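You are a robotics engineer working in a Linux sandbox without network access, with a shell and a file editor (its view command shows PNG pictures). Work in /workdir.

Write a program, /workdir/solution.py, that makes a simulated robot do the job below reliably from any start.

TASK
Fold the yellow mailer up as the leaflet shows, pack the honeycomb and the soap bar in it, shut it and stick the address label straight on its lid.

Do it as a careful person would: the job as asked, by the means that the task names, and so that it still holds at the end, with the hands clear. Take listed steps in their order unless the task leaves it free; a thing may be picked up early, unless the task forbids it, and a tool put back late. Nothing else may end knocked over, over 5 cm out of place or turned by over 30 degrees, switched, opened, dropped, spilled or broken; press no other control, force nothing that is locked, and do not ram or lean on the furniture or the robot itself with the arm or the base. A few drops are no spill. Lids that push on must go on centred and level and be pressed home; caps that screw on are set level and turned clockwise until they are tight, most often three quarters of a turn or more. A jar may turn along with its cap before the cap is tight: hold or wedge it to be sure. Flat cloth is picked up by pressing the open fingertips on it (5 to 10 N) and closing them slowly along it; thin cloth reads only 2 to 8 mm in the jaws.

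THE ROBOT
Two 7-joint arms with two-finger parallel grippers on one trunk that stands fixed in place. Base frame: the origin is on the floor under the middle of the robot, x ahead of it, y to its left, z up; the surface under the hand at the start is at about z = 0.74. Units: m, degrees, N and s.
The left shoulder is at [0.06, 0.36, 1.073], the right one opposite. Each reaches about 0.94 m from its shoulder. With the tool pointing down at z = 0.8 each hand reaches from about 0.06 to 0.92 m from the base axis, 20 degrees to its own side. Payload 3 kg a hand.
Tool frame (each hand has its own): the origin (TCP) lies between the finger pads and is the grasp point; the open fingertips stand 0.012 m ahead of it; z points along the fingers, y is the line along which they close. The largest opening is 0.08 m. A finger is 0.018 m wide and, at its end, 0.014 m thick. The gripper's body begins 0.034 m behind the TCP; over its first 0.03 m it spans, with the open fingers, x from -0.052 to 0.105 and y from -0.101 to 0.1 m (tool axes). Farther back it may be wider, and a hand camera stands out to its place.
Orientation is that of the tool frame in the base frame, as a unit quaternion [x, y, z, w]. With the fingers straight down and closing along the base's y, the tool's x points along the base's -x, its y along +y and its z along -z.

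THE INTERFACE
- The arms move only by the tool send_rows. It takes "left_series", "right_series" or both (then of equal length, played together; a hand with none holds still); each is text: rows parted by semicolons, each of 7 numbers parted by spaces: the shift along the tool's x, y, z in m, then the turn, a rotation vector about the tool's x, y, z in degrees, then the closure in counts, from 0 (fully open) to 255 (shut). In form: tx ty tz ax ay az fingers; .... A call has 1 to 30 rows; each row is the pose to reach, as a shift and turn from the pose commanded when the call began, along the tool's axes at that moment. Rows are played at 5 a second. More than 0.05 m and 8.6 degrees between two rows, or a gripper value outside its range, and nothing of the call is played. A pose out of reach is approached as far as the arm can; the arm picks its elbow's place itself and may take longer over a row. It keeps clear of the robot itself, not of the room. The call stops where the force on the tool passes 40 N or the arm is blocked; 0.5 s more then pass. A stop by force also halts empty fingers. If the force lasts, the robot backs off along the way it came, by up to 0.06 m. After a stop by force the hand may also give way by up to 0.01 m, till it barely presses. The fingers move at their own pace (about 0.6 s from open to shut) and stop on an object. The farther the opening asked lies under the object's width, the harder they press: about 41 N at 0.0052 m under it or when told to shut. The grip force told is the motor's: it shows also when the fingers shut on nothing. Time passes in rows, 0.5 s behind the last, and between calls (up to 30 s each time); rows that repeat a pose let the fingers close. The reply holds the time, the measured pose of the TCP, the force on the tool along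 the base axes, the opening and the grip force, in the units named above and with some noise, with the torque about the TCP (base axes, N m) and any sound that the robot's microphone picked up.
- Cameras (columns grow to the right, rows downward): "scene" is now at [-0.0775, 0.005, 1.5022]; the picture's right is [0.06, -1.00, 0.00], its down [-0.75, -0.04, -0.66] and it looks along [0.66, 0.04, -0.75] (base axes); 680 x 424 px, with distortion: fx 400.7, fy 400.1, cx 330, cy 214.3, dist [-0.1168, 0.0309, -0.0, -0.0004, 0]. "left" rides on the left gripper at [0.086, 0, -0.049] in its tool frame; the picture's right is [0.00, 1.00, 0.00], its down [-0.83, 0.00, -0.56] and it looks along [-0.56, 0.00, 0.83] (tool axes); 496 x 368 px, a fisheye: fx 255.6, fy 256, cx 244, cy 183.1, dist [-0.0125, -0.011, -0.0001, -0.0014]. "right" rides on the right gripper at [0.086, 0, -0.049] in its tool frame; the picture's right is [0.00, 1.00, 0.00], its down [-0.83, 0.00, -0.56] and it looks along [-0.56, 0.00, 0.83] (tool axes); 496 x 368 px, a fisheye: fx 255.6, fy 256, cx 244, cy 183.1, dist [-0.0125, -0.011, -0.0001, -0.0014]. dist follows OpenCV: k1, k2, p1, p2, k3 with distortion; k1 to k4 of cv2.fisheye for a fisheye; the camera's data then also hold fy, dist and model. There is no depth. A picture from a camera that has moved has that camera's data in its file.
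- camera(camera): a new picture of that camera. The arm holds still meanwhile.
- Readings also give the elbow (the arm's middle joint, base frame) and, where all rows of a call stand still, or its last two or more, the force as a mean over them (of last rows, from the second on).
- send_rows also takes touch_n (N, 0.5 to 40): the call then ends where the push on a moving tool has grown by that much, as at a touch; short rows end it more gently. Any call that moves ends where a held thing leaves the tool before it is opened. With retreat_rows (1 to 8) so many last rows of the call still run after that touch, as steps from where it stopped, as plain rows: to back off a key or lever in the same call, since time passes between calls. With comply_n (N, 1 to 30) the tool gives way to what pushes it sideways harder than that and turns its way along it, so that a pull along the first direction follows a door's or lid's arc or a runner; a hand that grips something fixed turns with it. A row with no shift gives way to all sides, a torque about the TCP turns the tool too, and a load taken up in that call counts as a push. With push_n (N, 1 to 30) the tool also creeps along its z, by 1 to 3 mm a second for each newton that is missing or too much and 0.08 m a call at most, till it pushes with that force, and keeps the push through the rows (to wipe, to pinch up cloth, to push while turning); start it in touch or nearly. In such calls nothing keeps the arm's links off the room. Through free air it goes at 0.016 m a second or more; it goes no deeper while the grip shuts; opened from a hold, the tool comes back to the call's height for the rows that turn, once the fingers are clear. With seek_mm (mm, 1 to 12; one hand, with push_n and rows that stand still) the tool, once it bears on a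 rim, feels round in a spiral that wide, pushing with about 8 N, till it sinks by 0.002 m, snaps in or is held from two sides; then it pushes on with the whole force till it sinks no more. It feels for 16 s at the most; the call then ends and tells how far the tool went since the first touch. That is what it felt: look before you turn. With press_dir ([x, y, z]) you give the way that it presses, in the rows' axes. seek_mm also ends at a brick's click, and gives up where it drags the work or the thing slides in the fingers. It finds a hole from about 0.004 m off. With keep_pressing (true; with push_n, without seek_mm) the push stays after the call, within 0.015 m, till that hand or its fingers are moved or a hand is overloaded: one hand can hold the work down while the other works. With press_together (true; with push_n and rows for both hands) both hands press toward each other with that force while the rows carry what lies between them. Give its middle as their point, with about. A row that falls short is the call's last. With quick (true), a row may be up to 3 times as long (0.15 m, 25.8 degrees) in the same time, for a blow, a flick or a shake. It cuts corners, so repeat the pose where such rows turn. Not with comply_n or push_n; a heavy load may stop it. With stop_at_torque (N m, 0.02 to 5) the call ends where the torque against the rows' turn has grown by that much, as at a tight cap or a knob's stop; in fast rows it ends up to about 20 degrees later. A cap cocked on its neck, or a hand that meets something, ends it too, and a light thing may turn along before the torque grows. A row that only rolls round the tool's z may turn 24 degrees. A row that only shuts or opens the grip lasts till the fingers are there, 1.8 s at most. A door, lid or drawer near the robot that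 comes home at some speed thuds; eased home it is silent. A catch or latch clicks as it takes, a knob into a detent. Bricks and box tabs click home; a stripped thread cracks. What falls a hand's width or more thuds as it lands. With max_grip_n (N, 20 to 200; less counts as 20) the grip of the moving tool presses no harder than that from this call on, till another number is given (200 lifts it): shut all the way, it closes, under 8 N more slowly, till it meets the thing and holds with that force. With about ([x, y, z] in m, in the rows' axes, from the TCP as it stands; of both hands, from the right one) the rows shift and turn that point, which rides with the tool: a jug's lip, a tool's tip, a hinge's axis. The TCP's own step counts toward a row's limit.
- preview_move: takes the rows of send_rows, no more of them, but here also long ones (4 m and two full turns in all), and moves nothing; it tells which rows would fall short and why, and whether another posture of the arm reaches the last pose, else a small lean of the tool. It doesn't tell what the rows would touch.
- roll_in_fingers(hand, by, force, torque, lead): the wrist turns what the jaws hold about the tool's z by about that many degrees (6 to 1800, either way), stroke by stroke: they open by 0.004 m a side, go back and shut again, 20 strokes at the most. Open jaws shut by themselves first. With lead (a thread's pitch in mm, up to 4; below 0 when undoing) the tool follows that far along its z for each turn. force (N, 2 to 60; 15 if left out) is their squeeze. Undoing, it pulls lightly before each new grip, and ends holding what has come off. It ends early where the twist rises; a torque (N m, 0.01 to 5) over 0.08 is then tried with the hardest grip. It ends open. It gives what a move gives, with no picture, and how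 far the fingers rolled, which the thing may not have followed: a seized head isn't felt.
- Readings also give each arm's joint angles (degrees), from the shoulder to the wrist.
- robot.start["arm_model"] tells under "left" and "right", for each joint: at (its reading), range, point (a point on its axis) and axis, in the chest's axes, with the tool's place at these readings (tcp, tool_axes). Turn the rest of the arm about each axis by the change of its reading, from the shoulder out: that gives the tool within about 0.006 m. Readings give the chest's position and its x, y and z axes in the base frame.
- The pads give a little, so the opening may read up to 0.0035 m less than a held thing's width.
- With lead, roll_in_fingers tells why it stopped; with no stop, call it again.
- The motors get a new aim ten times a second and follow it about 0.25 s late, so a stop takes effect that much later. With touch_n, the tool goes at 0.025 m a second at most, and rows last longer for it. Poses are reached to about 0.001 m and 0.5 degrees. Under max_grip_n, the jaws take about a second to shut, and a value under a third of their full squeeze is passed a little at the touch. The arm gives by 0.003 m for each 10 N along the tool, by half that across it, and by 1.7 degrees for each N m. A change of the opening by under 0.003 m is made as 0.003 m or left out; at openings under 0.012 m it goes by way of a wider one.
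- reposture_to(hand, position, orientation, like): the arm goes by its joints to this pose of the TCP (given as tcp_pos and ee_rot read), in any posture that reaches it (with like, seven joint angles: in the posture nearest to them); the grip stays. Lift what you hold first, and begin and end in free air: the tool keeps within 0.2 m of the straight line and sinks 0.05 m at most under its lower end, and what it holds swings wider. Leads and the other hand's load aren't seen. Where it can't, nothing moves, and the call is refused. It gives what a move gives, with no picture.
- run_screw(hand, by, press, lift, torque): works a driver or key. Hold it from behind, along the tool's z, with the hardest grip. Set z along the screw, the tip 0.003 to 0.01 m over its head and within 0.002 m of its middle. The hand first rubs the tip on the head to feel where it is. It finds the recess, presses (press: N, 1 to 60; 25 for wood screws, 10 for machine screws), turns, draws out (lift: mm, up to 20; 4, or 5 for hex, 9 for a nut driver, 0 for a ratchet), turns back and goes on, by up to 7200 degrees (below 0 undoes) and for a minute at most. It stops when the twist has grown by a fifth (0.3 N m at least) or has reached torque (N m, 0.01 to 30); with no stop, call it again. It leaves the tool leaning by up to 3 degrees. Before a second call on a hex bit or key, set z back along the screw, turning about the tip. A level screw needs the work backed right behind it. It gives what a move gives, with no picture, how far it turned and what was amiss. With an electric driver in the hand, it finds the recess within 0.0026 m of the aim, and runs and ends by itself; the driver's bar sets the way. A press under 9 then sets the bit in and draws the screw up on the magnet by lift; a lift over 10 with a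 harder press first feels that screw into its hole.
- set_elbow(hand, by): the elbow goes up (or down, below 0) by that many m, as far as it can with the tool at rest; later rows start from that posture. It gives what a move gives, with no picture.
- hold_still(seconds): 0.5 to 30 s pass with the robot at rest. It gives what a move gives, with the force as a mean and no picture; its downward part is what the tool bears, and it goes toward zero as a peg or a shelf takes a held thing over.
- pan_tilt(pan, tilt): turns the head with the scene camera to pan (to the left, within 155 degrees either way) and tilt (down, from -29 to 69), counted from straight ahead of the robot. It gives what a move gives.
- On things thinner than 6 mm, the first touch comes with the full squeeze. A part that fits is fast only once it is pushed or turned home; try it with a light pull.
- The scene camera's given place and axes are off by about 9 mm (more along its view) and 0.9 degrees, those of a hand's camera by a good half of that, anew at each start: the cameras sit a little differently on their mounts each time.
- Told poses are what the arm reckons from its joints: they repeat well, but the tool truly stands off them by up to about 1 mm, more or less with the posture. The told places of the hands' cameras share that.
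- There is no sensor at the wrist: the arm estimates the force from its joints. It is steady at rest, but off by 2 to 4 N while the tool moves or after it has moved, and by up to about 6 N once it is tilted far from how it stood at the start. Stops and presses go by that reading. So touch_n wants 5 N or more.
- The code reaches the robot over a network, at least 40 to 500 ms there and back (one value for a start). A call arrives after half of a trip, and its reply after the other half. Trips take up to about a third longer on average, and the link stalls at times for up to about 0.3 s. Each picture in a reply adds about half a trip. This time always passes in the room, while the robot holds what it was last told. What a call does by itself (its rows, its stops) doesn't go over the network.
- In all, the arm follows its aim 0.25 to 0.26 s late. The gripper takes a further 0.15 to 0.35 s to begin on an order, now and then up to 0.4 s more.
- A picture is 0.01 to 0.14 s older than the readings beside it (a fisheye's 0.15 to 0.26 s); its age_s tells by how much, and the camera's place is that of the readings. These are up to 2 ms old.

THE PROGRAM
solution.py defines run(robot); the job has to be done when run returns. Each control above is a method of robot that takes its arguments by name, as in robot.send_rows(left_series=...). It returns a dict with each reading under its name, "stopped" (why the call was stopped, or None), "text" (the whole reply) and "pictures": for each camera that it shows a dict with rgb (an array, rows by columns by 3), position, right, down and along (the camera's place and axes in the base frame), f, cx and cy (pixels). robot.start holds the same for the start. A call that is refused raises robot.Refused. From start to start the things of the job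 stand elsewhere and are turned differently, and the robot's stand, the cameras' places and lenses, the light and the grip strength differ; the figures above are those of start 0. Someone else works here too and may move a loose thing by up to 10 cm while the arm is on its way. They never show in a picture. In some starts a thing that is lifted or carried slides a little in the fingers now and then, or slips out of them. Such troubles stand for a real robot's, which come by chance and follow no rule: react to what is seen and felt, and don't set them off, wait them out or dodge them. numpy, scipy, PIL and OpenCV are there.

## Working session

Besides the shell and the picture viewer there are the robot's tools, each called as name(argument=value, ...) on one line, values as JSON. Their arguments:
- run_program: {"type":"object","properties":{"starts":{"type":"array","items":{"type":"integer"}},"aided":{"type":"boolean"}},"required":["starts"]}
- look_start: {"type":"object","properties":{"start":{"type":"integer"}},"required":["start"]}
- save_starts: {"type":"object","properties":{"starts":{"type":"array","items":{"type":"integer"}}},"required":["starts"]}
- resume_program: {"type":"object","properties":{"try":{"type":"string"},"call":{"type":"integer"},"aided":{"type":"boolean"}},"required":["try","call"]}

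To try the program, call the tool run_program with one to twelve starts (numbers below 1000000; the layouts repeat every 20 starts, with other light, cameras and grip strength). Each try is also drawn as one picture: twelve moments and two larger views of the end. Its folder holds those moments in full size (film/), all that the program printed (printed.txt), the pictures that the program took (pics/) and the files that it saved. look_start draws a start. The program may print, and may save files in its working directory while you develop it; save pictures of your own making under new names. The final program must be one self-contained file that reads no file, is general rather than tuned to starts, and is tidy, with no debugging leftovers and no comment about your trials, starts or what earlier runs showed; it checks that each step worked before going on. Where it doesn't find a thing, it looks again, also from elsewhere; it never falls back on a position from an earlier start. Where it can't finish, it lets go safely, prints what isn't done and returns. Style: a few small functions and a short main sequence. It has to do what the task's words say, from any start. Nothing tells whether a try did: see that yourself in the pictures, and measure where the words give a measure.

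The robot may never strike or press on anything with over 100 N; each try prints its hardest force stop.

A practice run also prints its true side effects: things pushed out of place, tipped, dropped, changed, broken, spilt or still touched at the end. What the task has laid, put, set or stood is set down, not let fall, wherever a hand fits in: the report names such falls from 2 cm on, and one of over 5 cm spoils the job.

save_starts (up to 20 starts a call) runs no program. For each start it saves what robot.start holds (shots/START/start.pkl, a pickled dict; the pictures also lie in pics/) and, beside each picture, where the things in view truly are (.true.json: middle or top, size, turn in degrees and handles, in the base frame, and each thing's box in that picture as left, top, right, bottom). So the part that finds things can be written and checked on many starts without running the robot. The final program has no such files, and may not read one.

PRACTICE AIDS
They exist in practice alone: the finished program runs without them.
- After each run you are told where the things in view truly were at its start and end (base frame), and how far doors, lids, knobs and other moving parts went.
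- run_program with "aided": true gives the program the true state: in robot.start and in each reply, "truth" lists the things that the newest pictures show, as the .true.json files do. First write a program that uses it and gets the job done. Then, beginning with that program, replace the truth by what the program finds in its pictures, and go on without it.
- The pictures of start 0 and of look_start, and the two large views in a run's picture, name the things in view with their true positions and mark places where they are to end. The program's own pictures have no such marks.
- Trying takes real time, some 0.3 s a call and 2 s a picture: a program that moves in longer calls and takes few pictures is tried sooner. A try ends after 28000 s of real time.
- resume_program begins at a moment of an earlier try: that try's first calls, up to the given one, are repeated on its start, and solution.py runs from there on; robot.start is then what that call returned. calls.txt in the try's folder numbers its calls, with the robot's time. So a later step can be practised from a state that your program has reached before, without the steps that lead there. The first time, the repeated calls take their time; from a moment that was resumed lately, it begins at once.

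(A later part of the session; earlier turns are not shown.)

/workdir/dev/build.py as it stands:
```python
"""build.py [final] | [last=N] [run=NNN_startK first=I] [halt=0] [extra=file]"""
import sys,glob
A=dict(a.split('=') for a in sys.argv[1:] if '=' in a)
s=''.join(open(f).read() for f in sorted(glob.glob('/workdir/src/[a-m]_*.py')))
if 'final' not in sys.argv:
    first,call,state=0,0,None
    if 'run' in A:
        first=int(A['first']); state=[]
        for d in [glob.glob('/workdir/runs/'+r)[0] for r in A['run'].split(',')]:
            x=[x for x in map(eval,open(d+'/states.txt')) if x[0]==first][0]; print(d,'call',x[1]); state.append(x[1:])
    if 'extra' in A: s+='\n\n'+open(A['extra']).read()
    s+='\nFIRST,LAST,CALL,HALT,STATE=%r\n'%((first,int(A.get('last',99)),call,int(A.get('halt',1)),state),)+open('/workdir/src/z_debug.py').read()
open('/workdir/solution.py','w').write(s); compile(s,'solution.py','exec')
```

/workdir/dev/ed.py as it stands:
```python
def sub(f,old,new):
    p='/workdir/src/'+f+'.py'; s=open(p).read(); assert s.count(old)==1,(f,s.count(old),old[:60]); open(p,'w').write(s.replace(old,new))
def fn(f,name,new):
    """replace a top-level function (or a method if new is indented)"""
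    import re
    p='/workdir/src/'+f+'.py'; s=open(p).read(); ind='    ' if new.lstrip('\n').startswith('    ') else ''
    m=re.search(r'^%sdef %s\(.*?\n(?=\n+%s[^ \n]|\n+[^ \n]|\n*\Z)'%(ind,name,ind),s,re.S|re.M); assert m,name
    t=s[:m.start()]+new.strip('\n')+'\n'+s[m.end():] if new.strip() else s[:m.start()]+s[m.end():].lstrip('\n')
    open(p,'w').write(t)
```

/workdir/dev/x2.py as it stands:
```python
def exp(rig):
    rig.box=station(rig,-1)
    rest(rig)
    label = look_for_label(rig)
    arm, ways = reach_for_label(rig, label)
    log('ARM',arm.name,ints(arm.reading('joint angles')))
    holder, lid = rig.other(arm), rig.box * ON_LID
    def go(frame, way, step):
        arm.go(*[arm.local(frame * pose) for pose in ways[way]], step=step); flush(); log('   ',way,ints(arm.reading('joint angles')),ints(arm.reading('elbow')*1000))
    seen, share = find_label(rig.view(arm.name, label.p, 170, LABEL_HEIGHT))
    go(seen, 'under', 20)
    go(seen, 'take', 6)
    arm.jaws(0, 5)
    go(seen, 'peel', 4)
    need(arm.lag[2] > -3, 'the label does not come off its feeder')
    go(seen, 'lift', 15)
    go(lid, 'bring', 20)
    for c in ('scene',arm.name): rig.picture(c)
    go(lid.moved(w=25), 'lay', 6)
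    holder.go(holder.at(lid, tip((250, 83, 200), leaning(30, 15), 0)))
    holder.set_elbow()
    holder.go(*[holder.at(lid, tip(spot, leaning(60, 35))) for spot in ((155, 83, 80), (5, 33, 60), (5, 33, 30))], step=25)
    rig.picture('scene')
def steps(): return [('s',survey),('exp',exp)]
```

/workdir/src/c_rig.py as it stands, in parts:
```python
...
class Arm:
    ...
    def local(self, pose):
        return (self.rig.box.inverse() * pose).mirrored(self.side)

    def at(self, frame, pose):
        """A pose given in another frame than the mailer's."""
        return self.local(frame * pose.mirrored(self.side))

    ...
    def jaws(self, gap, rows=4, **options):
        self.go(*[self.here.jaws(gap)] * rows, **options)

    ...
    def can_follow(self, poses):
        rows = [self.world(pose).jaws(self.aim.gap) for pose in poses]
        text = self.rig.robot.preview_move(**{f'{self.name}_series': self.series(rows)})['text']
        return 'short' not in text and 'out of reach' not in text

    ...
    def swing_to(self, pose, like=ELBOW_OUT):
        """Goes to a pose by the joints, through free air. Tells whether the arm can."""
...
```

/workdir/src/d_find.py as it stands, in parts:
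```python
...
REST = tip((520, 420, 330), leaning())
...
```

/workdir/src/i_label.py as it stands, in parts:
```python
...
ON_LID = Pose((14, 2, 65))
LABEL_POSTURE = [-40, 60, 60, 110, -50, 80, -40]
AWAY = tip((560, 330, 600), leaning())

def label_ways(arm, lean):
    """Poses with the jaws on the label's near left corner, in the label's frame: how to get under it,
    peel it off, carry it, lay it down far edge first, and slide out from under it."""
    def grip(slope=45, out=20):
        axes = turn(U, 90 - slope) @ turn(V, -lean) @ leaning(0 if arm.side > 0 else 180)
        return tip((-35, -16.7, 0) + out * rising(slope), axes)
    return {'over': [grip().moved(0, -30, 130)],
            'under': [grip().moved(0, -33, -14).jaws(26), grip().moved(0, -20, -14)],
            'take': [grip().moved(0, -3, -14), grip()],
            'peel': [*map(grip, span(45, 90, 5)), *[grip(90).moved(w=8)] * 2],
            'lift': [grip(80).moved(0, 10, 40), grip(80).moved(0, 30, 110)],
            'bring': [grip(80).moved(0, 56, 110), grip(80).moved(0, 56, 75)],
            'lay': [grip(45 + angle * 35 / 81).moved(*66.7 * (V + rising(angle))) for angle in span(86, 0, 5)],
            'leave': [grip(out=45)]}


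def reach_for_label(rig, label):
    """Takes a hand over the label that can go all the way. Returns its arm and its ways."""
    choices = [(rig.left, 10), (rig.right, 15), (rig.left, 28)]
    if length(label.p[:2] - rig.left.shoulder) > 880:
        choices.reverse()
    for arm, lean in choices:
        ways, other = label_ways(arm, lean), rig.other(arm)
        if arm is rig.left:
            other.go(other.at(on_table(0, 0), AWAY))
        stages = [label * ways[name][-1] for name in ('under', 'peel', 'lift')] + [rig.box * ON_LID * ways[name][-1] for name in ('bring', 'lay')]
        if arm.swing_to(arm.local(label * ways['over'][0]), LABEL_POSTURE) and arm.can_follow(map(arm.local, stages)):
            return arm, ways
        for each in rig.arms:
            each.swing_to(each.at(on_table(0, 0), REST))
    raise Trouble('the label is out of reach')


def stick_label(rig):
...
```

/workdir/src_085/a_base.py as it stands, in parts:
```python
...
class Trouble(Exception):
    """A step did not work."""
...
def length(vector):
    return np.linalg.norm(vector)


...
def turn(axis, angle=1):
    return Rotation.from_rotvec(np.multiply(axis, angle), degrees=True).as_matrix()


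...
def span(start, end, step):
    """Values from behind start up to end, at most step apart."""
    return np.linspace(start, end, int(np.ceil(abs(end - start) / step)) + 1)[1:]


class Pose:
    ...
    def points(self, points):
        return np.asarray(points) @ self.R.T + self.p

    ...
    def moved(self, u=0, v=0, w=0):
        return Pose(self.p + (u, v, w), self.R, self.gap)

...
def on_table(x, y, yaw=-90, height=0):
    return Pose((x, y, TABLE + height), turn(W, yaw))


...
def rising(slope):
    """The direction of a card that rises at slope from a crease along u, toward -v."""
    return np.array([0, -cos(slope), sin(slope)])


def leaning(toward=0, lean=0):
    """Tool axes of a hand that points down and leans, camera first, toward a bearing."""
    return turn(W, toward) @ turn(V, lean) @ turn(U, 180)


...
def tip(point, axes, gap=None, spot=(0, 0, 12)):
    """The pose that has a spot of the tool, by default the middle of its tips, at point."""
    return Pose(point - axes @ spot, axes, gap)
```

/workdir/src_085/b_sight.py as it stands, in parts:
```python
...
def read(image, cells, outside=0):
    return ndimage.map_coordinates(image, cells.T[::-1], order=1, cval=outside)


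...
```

run_program(starts=[1,6,13,7,11], aided=true)

```text
start 1: the program ran to its end; ended at 128 s after 78 calls; force stops 0; side effects: hp label is still touched; picture: runs/086_start1/film.png
truly, at the start (base frame, m): yellow mailer middle [0.741, 0.043, 0.741], turned 73.0 degrees; honeycomb middle [0.585, 0.31, 0.75], turned -69.0 degrees; yellow mailer inside top [0.737, 0.044, 0.743], turned 73.0 degrees; soap bar middle [0.689, 0.407, 0.749], turned 11.0 degrees; address label middle [0.682, -0.403, 0.815], turned -54.0 degrees; yellow mailer right lid wing middle [0.593, 0.194, 0.741], turned to 0.0 degrees (shut 90.0, open 0.0); yellow mailer right back ear middle [0.686, 0.178, 0.741], turned to 0.0 degrees (shut 90.0, open 0.0); yellow mailer left inner wall middle [0.685, -0.137, 0.741], turned to 0.0 degrees (shut 90.0, open 0.0); yellow mailer left wall top middle [0.695, -0.105, 0.741], turned to 0.0 degrees (shut 90.0, open 0.0); yellow mailer left outer wall middle [0.706, -0.071, 0.741], turned to 0.0 degrees (shut 90.0, open 0.0); yellow mailer tuck flap middle [0.481, 0.123, 0.741], turned to -0.0 degrees (shut 90.0, open 0.0); yellow mailer lid middle [0.565, 0.098, 0.741], turned to -0.0 degrees (shut 90.0, open 0.0); yellow mailer left back ear middle [0.62, -0.037, 0.741], turned to 0.0 degrees (shut 90.0, open 0.0); yellow mailer left front ear middle [0.796, -0.091, 0.741], turned to -0.0 degrees (shut 90.0, open 0.0); yellow mailer right inner wall middle [0.797, 0.224, 0.741], turned to 0.0 degrees (shut 90.0, open 0.0); yellow mailer right wall top middle [0.787, 0.191, 0.741], turned to 0.0 degrees (shut 90.0, open 0.0)
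truly, at the end (base frame, m): yellow mailer middle [0.741, 0.043, 0.741], turned 73.0 degrees; honeycomb middle [0.585, 0.31, 0.75], turned -69.0 degrees; yellow mailer inside top [0.737, 0.044, 0.743], turned 73.0 degrees; soap bar middle [0.689, 0.407, 0.749], turned 11.0 degrees; address label middle [0.6, -0.017, 0.815], turned -96.0 degrees; yellow mailer left back ear middle [0.62, -0.037, 0.741], turned to 0.0 degrees (shut 90.0, open 0.0); yellow mailer left lid wing middle [0.534, 0.002, 0.741], turned to 0.0 degrees (shut 90.0, open 0.0); yellow mailer back wall middle [0.652, 0.071, 0.741], turned to -0.0 degrees (shut 90.0, open 0.0); yellow mailer left outer wall middle [0.706, -0.071, 0.741], turned to 0.0 degrees (shut 90.0, open 0.0); yellow mailer lid middle [0.565, 0.098, 0.741], turned to -0.0 degrees (shut 90.0, open 0.0); yellow mailer left wall top middle [0.695, -0.105, 0.741], turned to 0.0 degrees (shut 90.0, open 0.0); yellow mailer left inner wall middle [0.685, -0.137, 0.741], turned to 0.0 degrees (shut 90.0, open 0.0); yellow mailer tuck flap middle [0.481, 0.123, 0.741], turned to -0.0 degrees (shut 90.0, open 0.0); yellow mailer left front ear middle [0.796, -0.091, 0.741], turned to -0.0 degrees (shut 90.0, open 0.0); yellow mailer right lid wing middle [0.593, 0.194, 0.741], turned to 0.0 degrees (shut 90.0, open 0.0); yellow mailer front wall middle [0.83, 0.016, 0.741], turned to 0.0 degrees (shut 90.0, open 0.0)
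truly, parts that move: yellow mailer right lid wing turns from 90 (shut) to 0 (open) degrees: 0 at the start, 0 to 0 on the way, 0 at the end; yellow mailer right back ear turns from 90 (shut) to 0 (open) degrees: 0 at the start, 0 to 0 on the way, 0 at the end; yellow mailer left inner wall turns from 90 (shut) to 0 (open) degrees: 0 at the start, 0 to 0 on the way, 0 at the end; yellow mailer left wall top turns from 90 (shut) to 0 (open) degrees: 0 at the start, 0 to 0 on the way, 0 at the end; yellow mailer left outer wall turns from 90 (shut) to 0 (open) degrees: 0 at the start, 0 to 0 on the way, 0 at the end; yellow mailer tuck flap turns from 90 (shut) to 0 (open) degrees: -0 at the start, -0 to -0 on the way, -0 at the end; yellow mailer lid turns from 90 (shut) to 0 (open) degrees: -0 at the start, -0 to -0 on the way, -0 at the end; yellow mailer left back ear turns from 90 (shut) to 0 (open) degrees: 0 at the start, 0 to 0 on the way, 0 at the end

start 6: the program ran to its end; ended at 88 s after 63 calls; force stops 0; side effects: none; picture: runs/086_start6/film.png
truly, at the start (base frame, m): yellow mailer middle [0.392, 0.085, 0.741], turned -111.0 degrees; honeycomb middle [0.376, 0.402, 0.75], turned -145.0 degrees; yellow mailer inside top [0.396, 0.084, 0.743], turned -111.0 degrees; soap bar middle [0.63, 0.426, 0.749], turned -105.0 degrees; address label middle [0.326, -0.258, 0.815], turned -63.0 degrees; yellow mailer right lid wing middle [0.529, -0.075, 0.741], turned to 0.0 degrees (shut 90.0, open 0.0); yellow mailer lid middle [0.564, 0.019, 0.741], turned to -0.0 degrees (shut 90.0, open 0.0); yellow mailer tuck flap middle [0.646, -0.013, 0.741], turned to -0.0 degrees (shut 90.0, open 0.0); yellow mailer back wall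 middle [0.479, 0.052, 0.741], turned to -0.0 degrees (shut 90.0, open 0.0); yellow mailer right back ear middle [0.437, -0.053, 0.741], turned to 0.0 degrees (shut 90.0, open 0.0); yellow mailer left inner wall middle [0.46, 0.262, 0.741], turned to 0.0 degrees (shut 90.0, open 0.0); yellow mailer left lid wing middle [0.601, 0.112, 0.741], turned to 0.0 degrees (shut 90.0, open 0.0); yellow mailer left front ear middle [0.347, 0.223, 0.741], turned to -0.0 degrees (shut 90.0, open 0.0); yellow mailer left wall top middle [0.448, 0.23, 0.741], turned to 0.0 degrees (shut 90.0, open 0.0); yellow mailer left outer wall middle [0.435, 0.197, 0.741], turned to 0.0 degrees (shut 90.0, open 0.0); yellow mailer left back ear middle [0.518, 0.157, 0.741], turned to 0.0 degrees (shut 90.0, open 0.0)
truly, at the end (base frame, m): yellow mailer middle [0.392, 0.085, 0.741], turned -111.0 degrees; honeycomb middle [0.376, 0.402, 0.75], turned -145.0 degrees; yellow mailer inside top [0.396, 0.084, 0.743], turned -111.0 degrees; soap bar middle [0.63, 0.426, 0.749], turned -105.0 degrees; address label middle [0.326, -0.258, 0.815], turned -63.0 degrees; label feeder middle [0.355, -0.243, 0.777], turned -63.0 degrees; yellow mailer left inner wall middle [0.46, 0.262, 0.741], turned to 0.0 degrees (shut 90.0, open 0.0); yellow mailer left wall top middle [0.448, 0.23, 0.741], turned to 0.0 degrees (shut 90.0, open 0.0)
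truly, parts that move: yellow mailer right lid wing turns from 90 (shut) to 0 (open) degrees: 0 at the start, 0 to 0 on the way, 0 at the end; yellow mailer lid turns from 90 (shut) to 0 (open) degrees: -0 at the start, -0 to -0 on the way, -0 at the end; yellow mailer tuck flap turns from 90 (shut) to 0 (open) degrees: -0 at the start, -0 to -0 on the way, -0 at the end; yellow mailer back wall turns from 90 (shut) to 0 (open) degrees: -0 at the start, -0 to -0 on the way, -0 at the end; yellow mailer right back ear turns from 90 (shut) to 0 (open) degrees: 0 at the start, 0 to 0 on the way, 0 at the end; yellow mailer left inner wall turns from 90 (shut) to 0 (open) degrees: 0 at the start, 0 to 0 on the way, 0 at the end; yellow mailer left lid wing turns from 90 (shut) to 0 (open) degrees: 0 at the start, 0 to 0 on the way, 0 at the end; yellow mailer left front ear turns from 90 (shut) to 0 (open) degrees: -0 at the start, -0 to -0 on the way, -0 at the end
step 1 call 63 the label is out of reach

start 13: the program ran to its end; ended at 113 s after 72 calls; force stops 0; side effects: hp label is still touched; picture: runs/086_start13/film.png
truly, at the start (base frame, m): yellow mailer middle [0.736, -0.034, 0.741], turned 78.0 degrees; honeycomb middle [0.812, 0.34, 0.75], turned -55.0 degrees; yellow mailer inside top [0.732, -0.033, 0.743], turned 78.0 degrees; soap bar middle [0.553, 0.22, 0.749], turned -135.0 degrees; address label middle [0.493, -0.393, 0.815], turned -73.0 degrees; yellow mailer right lid wing middle [0.576, 0.104, 0.741], turned to 0.0 degrees (shut 90.0, open 0.0); yellow mailer tuck flap middle [0.47, 0.024, 0.741], turned to -0.0 degrees (shut 90.0, open 0.0); yellow mailer left back ear middle [0.622, -0.124, 0.741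], turned to 0.0 degrees (shut 90.0, open 0.0); label feeder middle [0.524, -0.383, 0.777], turned -73.0 degrees; yellow mailer right back ear middle [0.67, 0.095, 0.741], turned to 0.0 degrees (shut 90.0, open 0.0); yellow mailer left lid wing middle [0.533, -0.092, 0.741], turned to 0.0 degrees (shut 90.0, open 0.0); yellow mailer lid middle [0.555, 0.006, 0.741], turned to -0.0 degrees (shut 90.0, open 0.0); yellow mailer left inner wall middle [0.695, -0.219, 0.741], turned to 0.0 degrees (shut 90.0, open 0.0); yellow mailer left wall top middle [0.702, -0.185, 0.741], turned to 0.0 degrees (shut 90.0, open 0.0); yellow mailer left outer wall middle [0.71, -0.151, 0.741], turned to 0.0 degrees (shut 90.0, open 0.0); yellow mailer back wall middle [0.645, -0.014, 0.741], turned to -0.0 degrees (shut 90.0, open 0.0)
truly, at the end (base frame, m): yellow mailer middle [0.736, -0.034, 0.741], turned 78.0 degrees; honeycomb middle [0.812, 0.34, 0.75], turned -55.0 degrees; yellow mailer inside top [0.732, -0.033, 0.743], turned 78.0 degrees; soap bar middle [0.553, 0.22, 0.749], turned -135.0 degrees; address label middle [0.551, -0.012, 0.812], turned -94.0 degrees; yellow mailer back wall middle [0.645, -0.014, 0.741], turned to -0.0 degrees (shut 90.0, open 0.0); yellow mailer lid middle [0.555, 0.006, 0.741], turned to -0.0 degrees (shut 90.0, open 0.0); yellow mailer tuck flap middle [0.47, 0.024, 0.741], turned to -0.0 degrees (shut 90.0, open 0.0); yellow mailer left lid wing middle [0.533, -0.092, 0.741], turned to 0.0 degrees (shut 90.0, open 0.0); yellow mailer left back ear middle [0.622, -0.124, 0.741], turned to 0.0 degrees (shut 90.0, open 0.0); yellow mailer right lid wing middle [0.576, 0.104, 0.741], turned to 0.0 degrees (shut 90.0, open 0.0); yellow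 mailer right back ear middle [0.67, 0.095, 0.741], turned to 0.0 degrees (shut 90.0, open 0.0); yellow mailer left outer wall middle [0.71, -0.151, 0.741], turned to 0.0 degrees (shut 90.0, open 0.0); yellow mailer left wall top middle [0.702, -0.185, 0.741], turned to 0.0 degrees (shut 90.0, open 0.0); yellow mailer right outer wall middle [0.761, 0.083, 0.741], turned to 0.0 degrees (shut 90.0, open 0.0); yellow mailer left inner wall middle [0.695, -0.219, 0.741], turned to 0.0 degrees (shut 90.0, open 0.0)
truly, parts that move: yellow mailer right lid wing turns from 90 (shut) to 0 (open) degrees: 0 at the start, 0 to 0 on the way, 0 at the end; yellow mailer tuck flap turns from 90 (shut) to 0 (open) degrees: -0 at the start, -0 to -0 on the way, -0 at the end; yellow mailer left back ear turns from 90 (shut) to 0 (open) degrees: 0 at the start, 0 to 0 on the way, 0 at the end; yellow mailer right back ear turns from 90 (shut) to 0 (open) degrees: 0 at the start, 0 to 0 on the way, 0 at the end; yellow mailer left lid wing turns from 90 (shut) to 0 (open) degrees: 0 at the start, 0 to 0 on the way, 0 at the end; yellow mailer lid turns from 90 (shut) to 0 (open) degrees: -0 at the start, -0 to -0 on the way, -0 at the end; yellow mailer left inner wall turns from 90 (shut) to 0 (open) degrees: 0 at the start, 0 to 0 on the way, 0 at the end; yellow mailer left wall top turns from 90 (shut) to 0 (open) degrees: 0 at the start, 0 to 0 on the way, 0 at the end

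start 7: the program ran to its end; ended at 90 s after 64 calls; force stops 0; side effects: hp label is still touched; picture: runs/086_start7/film.png
truly, at the start (base frame, m): yellow mailer middle [0.574, -0.031, 0.741], turned -53.0 degrees; honeycomb middle [0.418, 0.189, 0.75], turned 9.0 degrees; yellow mailer inside top [0.577, -0.028, 0.743], turned -53.0 degrees; soap bar middle [0.43, 0.292, 0.749], turned 153.0 degrees; address label middle [0.557, -0.382, 0.815], turned -109.0 degrees; label feeder middle [0.588, -0.393, 0.777], turned -109.0 degrees; yellow mailer right front ear middle [0.569, -0.176, 0.741], turned to -0.0 degrees (shut 90.0, open 0.0); yellow mailer left lid wing middle [0.661, 0.162, 0.741], turned to 0.0 degrees (shut 90.0, open 0.0); yellow mailer left back ear middle [0.579, 0.114, 0.741], turned to 0.0 degrees (shut 90.0, open 0.0); yellow mailer right inner wall middle [0.689, -0.181, 0.741], turned to 0.0 degrees (shut 90.0, open 0.0); yellow mailer right wall top middle [0.668, -0.154, 0.741], turned to 0.0 degrees (shut 90.0, open 0.0); yellow mailer right outer wall middle [0.647, -0.126, 0.741], turned to 0.0 degrees (shut 90.0, open 0.0); yellow mailer front wall middle [0.5, -0.087, 0.741], turned to 0.0 degrees (shut 90.0, open 0.0); yellow mailer lid middle [0.721, 0.081, 0.741], turned to -0.0 degrees (shut 90.0, open 0.0); yellow mailer left inner wall middle [0.459, 0.12, 0.741], turned to 0.0 degrees (shut 90.0, open 0.0); yellow mailer left wall top middle [0.48, 0.093, 0.741], turned to 0.0 degrees (shut 90.0, open 0.0)
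truly, at the end (base frame, m): yellow mailer middle [0.574, -0.031, 0.741], turned -53.0 degrees; honeycomb middle [0.418, 0.189, 0.75], turned 9.0 degrees; yellow mailer inside top [0.577, -0.028, 0.743], turned -53.0 degrees; soap bar middle [0.43, 0.292, 0.749], turned 153.0 degrees; address label middle [0.559, -0.388, 0.835], turned -109.0 degrees; label feeder middle [0.588, -0.393, 0.777], turned -109.0 degrees; yellow mailer right front ear middle [0.569, -0.176, 0.741], turned to -0.0 degrees (shut 90.0, open 0.0); yellow mailer right inner wall middle [0.689, -0.181, 0.741], turned to 0.0 degrees (shut 90.0, open 0.0); yellow mailer right wall top middle [0.668, -0.154, 0.741], turned to 0.0 degrees (shut 90.0, open 0.0); yellow mailer right outer wall middle [0.647, -0.126, 0.741], turned to 0.0 degrees (shut 90.0, open 0.0); yellow mailer front wall middle [0.5, -0.087, 0.741], turned to 0.0 degrees (shut 90.0, open 0.0); yellow mailer left front ear middle [0.433, 0.003, 0.741], turned to -0.0 degrees (shut 90.0, open 0.0); yellow mailer back wall middle [0.648, 0.026, 0.741], turned to -0.0 degrees (shut 90.0, open 0.0); leaflet middle [0.928, -0.137, 0.873], turned -94.0 degrees; yellow mailer left outer wall middle [0.501, 0.065, 0.741], turned to 0.0 degrees (shut 90.0, open 0.0)
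truly, parts that move: yellow mailer right front ear turns from 90 (shut) to 0 (open) degrees: -0 at the start, -0 to -0 on the way, -0 at the end; yellow mailer left lid wing turns from 90 (shut) to 0 (open) degrees: 0 at the start, 0 to 0 on the way, 0 at the end; yellow mailer left back ear turns from 90 (shut) to 0 (open) degrees: 0 at the start, 0 to 0 on the way, 0 at the end; yellow mailer right inner wall turns from 90 (shut) to 0 (open) degrees: 0 at the start, 0 to 0 on the way, 0 at the end; yellow mailer right wall top turns from 90 (shut) to 0 (open) degrees: 0 at the start, 0 to 0 on the way, 0 at the end; yellow mailer right outer wall turns from 90 (shut) to 0 (open) degrees: 0 at the start, 0 to 0 on the way, 0 at the end; yellow mailer front wall turns from 90 (shut) to 0 (open) degrees: 0 at the start, 0 to 0 on the way, 0 at the end; yellow mailer lid turns from 90 (shut) to 0 (open) degrees: -0 at the start, -0 to -0 on the way, -0 at the end
step 1 call 64 left hand out of reach, approached as far as the arm can: row 2 (row 2: the arm is stretched; short by 0.003 m and 2.0 degrees)

start 11: the program ran to its end; ended at 111 s after 72 calls; force stops 0; side effects: hp label is still touched; picture: runs/086_start11/film.png
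truly, at the start (base frame, m): yellow mailer middle [0.507, 0.092, 0.741], turned -42.0 degrees; honeycomb middle [0.316, 0.401, 0.75], turned 178.0 degrees; yellow mailer inside top [0.51, 0.095, 0.743], turned -42.0 degrees; soap bar middle [0.449, 0.346, 0.749], turned -120.0 degrees; address label middle [0.332, -0.375, 0.815], turned -108.0 degrees; yellow mailer left back ear middle [0.485, 0.236, 0.741], turned to 0.0 degrees (shut 90.0, open 0.0); yellow mailer left inner wall middle [0.366, 0.219, 0.741], turned to 0.0 degrees (shut 90.0, open 0.0); yellow mailer left wall top middle [0.392, 0.196, 0.741], turned to 0.0 degrees (shut 90.0, open 0.0); yellow mailer left outer wall middle [0.418, 0.173, 0.741], turned to 0.0 degrees (shut 90.0, open 0.0); yellow mailer left lid wing middle [0.556, 0.297, 0.741], turned to 0.0 degrees (shut 90.0, open 0.0); yellow mailer back wall middle [0.569, 0.162, 0.741], turned to -0.0 degrees (shut 90.0, open 0.0); yellow mailer left front ear middle [0.362, 0.1, 0.741], turned to -0.0 degrees (shut 90.0, open 0.0); yellow mailer right front ear middle [0.529, -0.051, 0.741], turned to -0.0 degrees (shut 90.0, open 0.0); yellow mailer lid middle [0.63, 0.229, 0.741], turned to -0.0 degrees (shut 90.0, open 0.0); yellow mailer right inner wall middle [0.647, -0.034, 0.741], turned to 0.0 degrees (shut 90.0, open 0.0); yellow mailer right wall top middle [0.622, -0.011, 0.741], turned to 0.0 degrees (shut 90.0, open 0.0)
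truly, at the end (base frame, m): yellow mailer middle [0.507, 0.092, 0.741], turned -42.0 degrees; honeycomb middle [0.316, 0.401, 0.75], turned 178.0 degrees; yellow mailer inside top [0.51, 0.095, 0.743], turned -42.0 degrees; soap bar middle [0.449, 0.346, 0.749], turned -120.0 degrees; address label middle [0.512, -0.013, 0.813], turned -96.0 degrees; yellow mailer right front ear middle [0.529, -0.051, 0.741], turned to -0.0 degrees (shut 90.0, open 0.0); yellow mailer right outer wall middle [0.596, 0.012, 0.741], turned to 0.0 degrees (shut 90.0, open 0.0); yellow mailer front wall middle [0.445, 0.024, 0.741], turned to 0.0 degrees (shut 90.0, open 0.0); yellow mailer right wall top middle [0.622, -0.011, 0.741], turned to 0.0 degrees (shut 90.0, open 0.0); yellow mailer right inner wall middle [0.647, -0.034, 0.741], turned to 0.0 degrees (shut 90.0, open 0.0); yellow mailer right back ear middle [0.652, 0.085, 0.741], turned to 0.0 degrees (shut 90.0, open 0.0); yellow mailer left front ear middle [0.362, 0.1, 0.741], turned to -0.0 degrees (shut 90.0, open 0.0); yellow mailer back wall middle [0.569, 0.162, 0.741], turned to -0.0 degrees (shut 90.0, open 0.0); yellow mailer left outer wall middle [0.418, 0.173, 0.741], turned to 0.0 degrees (shut 90.0, open 0.0); yellow mailer left wall top middle [0.392, 0.196, 0.741], turned to 0.0 degrees (shut 90.0, open 0.0); yellow mailer left back ear middle [0.485, 0.236, 0.741], turned to 0.0 degrees (shut 90.0, open 0.0)
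truly, parts that move: yellow mailer left back ear turns from 90 (shut) to 0 (open) degrees: 0 at the start, 0 to 0 on the way, 0 at the end; yellow mailer left inner wall turns from 90 (shut) to 0 (open) degrees: 0 at the start, 0 to 0 on the way, 0 at the end; yellow mailer left wall top turns from 90 (shut) to 0 (open) degrees: 0 at the start, 0 to 0 on the way, 0 at the end; yellow mailer left outer wall turns from 90 (shut) to 0 (open) degrees: 0 at the start, 0 to 0 on the way, 0 at the end; yellow mailer left lid wing turns from 90 (shut) to 0 (open) degrees: 0 at the start, 0 to 0 on the way, 0 at the end; yellow mailer back wall turns from 90 (shut) to 0 (open) degrees: -0 at the start, -0 to -0 on the way, -0 at the end; yellow mailer left front ear turns from 90 (shut) to 0 (open) degrees: -0 at the start, -0 to -0 on the way, -0 at the end; yellow mailer right front ear turns from 90 (shut) to 0 (open) degrees: -0 at the start, -0 to -0 on the way, -0 at the end
```

```bash
cd /workdir && for s in 1 6 13 7 11; do echo "== $s"; sed -n '/STEP 1/,$p' runs/086_start$s/log.txt | grep -Ev '^[0-9]+ +(wait|camera|e)? *[a-z_:<0-9]* *$' | cut -c1-330; done
```

```text
== 1
STEP 1 46 t70 real67
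47  rest:576 box(-43,131,1,163,0)
  label 678,-399,-54 err -4.1,4.5 -0.2 0.9
52 reposture_to reach_for_label:1191 REFUSED it found no way there; nothing moved
53 reposture_to reach_for_label:1194
54 reposture_to reach_for_label:1194
55 reposture_to reach_for_label:1191
56 preview_move can_follow:470 ! every row is in reach
ARM right -96,49,78,137,-114,12,-47
  label 682,-401,-54 err 0.2,2.0 -0.1 0.94
59  exp:1272 ro=26.4
    under -86,72,64,129,-141,22,-40 154,-666,1137
60  exp:1273 addre(-443,-75,81,-127,0)
    take -84,71,66,127,-138,22,-40 168,-660,1145
61  exp:1274 ro=0.5 addre(-443,-78,87,-127,0)
62  exp:1275 addre(-441,-82,90,-127,0)
64  exp:1275 addre(-441,-84,95,-127,12)
    peel -62,50,66,119,-77,56,-77 251,-556,1252
65  exp:1277 addre(-434,-83,168,-128,83)
    lift -71,45,78,120,-71,53,-80 214,-555,1285
66  exp:1278 addre(-226,5,162,-150,82)
67  exp:1278 addre(-84,67,124,-165,83)
    bring -4,56,59,84,-66,78,-21 349,-308,1215
72  exp:1280 addre(-97,109,109,-168,68)
73  exp:1280 addre(-99,118,75,-169,58)
    lay 0,45,50,113,-100,67,25 320,-296,1261
74  exp:1281 lo=0.0
75 set_elbow exp:1282
STEP 2 78 t127 real159
== 6
STEP 1 47 t66 real66
48  rest:576 box(23,-129,1,-21,0)
  label 327,-258,-63 err 1.4,0.1 0.5 0.95
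53 reposture_to reach_for_label:1191 REFUSED it found no way there; nothing moved
54 reposture_to reach_for_label:1194
55 reposture_to reach_for_label:1194
56 reposture_to reach_for_label:1191 REFUSED it found no way there; nothing moved
57 reposture_to reach_for_label:1194
58 reposture_to reach_for_label:1194
59  reach_for_label:1189 llag(-0,0,0)
60 reposture_to reach_for_label:1191
61 preview_move can_follow:470 ! left hand would fall short: row 1, 2 (row 1: the arm would meet the robot's body; short by 0.016 m and 0.0 degrees; another posture of the arm reaches the last pose)
62 reposture_to reach_for_label:1194
63 reposture_to reach_for_label:1194
== 13
STEP 1 46 t61 real61
47  rest:576 box(34,176,1,168,0)
  label 491,-390,-73 err -2.2,3.4 -0.2 0.95
52 reposture_to reach_for_label:1191
53 preview_move can_follow:470 ! every row is in reach
ARM left 48,63,50,59,-91,82,23
  label 494,-393,-73 err 0.9,0.1 0.1 0.95
56  exp:1272 lo=25.8
    under 52,76,42,51,-94,73,28 214,72,1091
57  exp:1273 addre(-401,162,82,-151,0)
    take 50,74,41,52,-93,73,26 223,78,1100
58  exp:1274 lo=0.2 addre(-401,159,87,-151,0)
59  exp:1275 addre(-399,157,96,-150,12)
    peel 37,82,64,43,-66,69,3 269,110,1083
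60  exp:1277 rlag(-0,2,1) addre(-393,152,167,-152,83)
    lift 39,72,60,43,-67,76,3 260,108,1132
61  exp:1278 addre(-6,136,123,-169,83)
    bring -35,59,76,114,-73,54,-18 336,457,1217
66  exp:1280 addre(-15,179,106,-171,67)
67  exp:1280 addre(-17,186,72,-172,58)
    lay -31,49,67,134,-131,51,34 321,431,1256
68  exp:1281 rlag(0,-0,-0) ro=0.0
69 set_elbow exp:1282
STEP 2 72 t113 real146
== 7
STEP 1 46 t62 real63
47  rest:576 box(31,14,1,37,0)
  label 552,-380,-109 err -5.2,1.5 -0.1 0.94
52 reposture_to reach_for_label:1191
53 preview_move can_follow:470 ! every row is in reach
ARM left 11,62,59,86,-107,26,-1
  label 559,-386,-110 err 2.0,-3.9 -0.7 0.95
56  exp:1272 llag(0,1,-0) lo=26.2 rlag(-2,-1,-0)
    under 19,78,52,71,-121,20,6 342,196,1089
57  exp:1273 addre(271,-225,83,-56,0)
    take 20,79,52,67,-114,19,-2 339,191,1085
58  exp:1274 lo=0.2 addre(272,-226,88,-56,2)
59  exp:1275 addre(273,-227,91,-56,2)
60  exp:1275 addre(278,-226,94,-56,5)
61  exp:1275 lq(36,92,76,24,-56,63,-57) ! left hand out of reach, approached as far as the arm can: row 2 (row 2: the arm is stretched; short by 0.003 m and 2.0 degrees)
62 set_elbow exp:1275 lq(37,92,73,24,-53,63,-58) ! left hand out of reach, approached as far as the arm can: row 1
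63  exp:1275 lq(36,92,73,24,-52,63,-57) addre(277,-227,95,-56,8) ! left hand out of reach, approached as far as the arm can: row 2 (row 2: the arm is stretched; short by 0.003 m and 2.0 degrees)
64 set_elbow exp:1275 lq(33,90,71,30,-52,61,-56) ! left hand out of reach, approached as far as the arm can: row 1
TROUBLE left hand out of reach, approached as far as the arm can: row 2 (row 2: the arm is stretched; short by 0.003 m and 2.0 degrees) exp:1275
== 11
STEP 1 46 t62 real61
47  rest:576 box(-92,-14,1,48,0)
  label 334,-374,-108 err 2.0,0.8 -0.2 0.94
52 reposture_to reach_for_label:1191
53 preview_move can_follow:470 ! every row is in reach
ARM left 17,60,76,107,-112,72,20
  label 332,-376,-108 err -0.4,-1.3 -0.4 0.92
56  exp:1272 llag(-1,0,1) lo=26.3
    under 25,69,64,101,-124,67,28 310,164,1150
57  exp:1273 addre(182,-464,81,-66,0)
    take 24,69,64,100,-122,65,25 311,167,1154
58  exp:1274 lo=0.3 addre(183,-465,87,-66,0)
59  exp:1275 addre(186,-468,95,-66,9)
    peel 21,83,79,79,-79,70,-10 326,172,1095
60  exp:1277 addre(195,-459,167,-68,83)
    lift 20,74,82,80,-82,74,-10 321,178,1147
61  exp:1278 addre(111,-40,122,-50,83)
    bring -41,73,85,120,-85,66,-11 345,495,1159
66  exp:1280 addre(79,-69,108,-52,67)
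67  exp:1280 addre(74,-75,73,-54,58)
    lay -40,64,76,141,-135,66,27 337,485,1192
68  exp:1281 rlag(-1,-2,-1) ro=0.0
69 set_elbow exp:1282
STEP 2 72 t111 real141
```

```bash
cd /workdir && cat > /tmp/e.py <<'E'
exec(open('/workdir/dev/ed.py').read())
fn('i_label','label_ways','''
def label_ways(arm, lean):
    """Poses with the jaws on the label's near left corner, in the label's frame: how to get under it,
    peel it off, carry it, lay it down far edge first, and slide out from under it."""
    def grip(slope, out=20):
        axes = turn(U, 90 - slope) @ turn(V, -lean) @ leaning(0 if arm.side > 0 else 180)
        return tip((-35, -16.7, 0) + out * rising(slope), axes)
    under = grip(60).moved(0, -4.3, -20)
    return {'over': [under.moved(0, -25, 140)],
            'under': [under.moved(v=-22).jaws(34), under.moved(v=-13)],
            'take': [under, grip(60)],
            'peel': [*map(grip, span(60, 90, 5)), *[grip(90).moved(w=8)] * 2],
            'lift': [grip(80).moved(0, 10, 40), grip(80).moved(0, 30, 110)],
            'bring': [grip(80).moved(0, 56, 110), grip(80).moved(0, 56, 75)],
            'lay': [grip(45 + angle * 35 / 81).moved(*66.7 * (V + rising(angle))) for angle in span(86, 0, 5)],
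            'leave': [grip(45, 45)]}
''')
fn('i_label','reach_for_label','''
def reach_for_label(rig, label):
    """Takes a hand over the label that can go all the way. Returns its arm and its ways."""
    near = length(label.points((-35, -17, 0))[:2] - rig.left.shoulder) < 840
    for arm, lean in [(rig.left, 10), (rig.right, 15)][::1 if near else -1] + [(rig.left, 25)]:
        ways = label_ways(arm, lean)
        if arm is rig.left:
            rig.right.go(rig.right.at(on_table(0, 0), AWAY))
        stages = [arm.local(label * ways[name][0]) for name in ('over', 'under', 'take', 'lift')]
        stages += [arm.local(rig.box * ON_LID * ways[name][-1]) for name in ('bring', 'lay')]
        if arm.swing_to(stages[0].moved(100, 40, 40), LABEL_POSTURE) and arm.can_follow(stages):
            arm.go(stages[0])
            return arm, ways
        for each in rig.arms:
            each.swing_to(each.at(on_table(0, 0), REST))
    raise Trouble('the label is out of reach')
''')
sub('c_rig',"return 'short' not in text and 'out of reach' not in text","return 'fall short' not in text")
E
python3 /tmp/e.py && python3 dev/build.py extra=dev/x2.py
```

```text
(no output)
```

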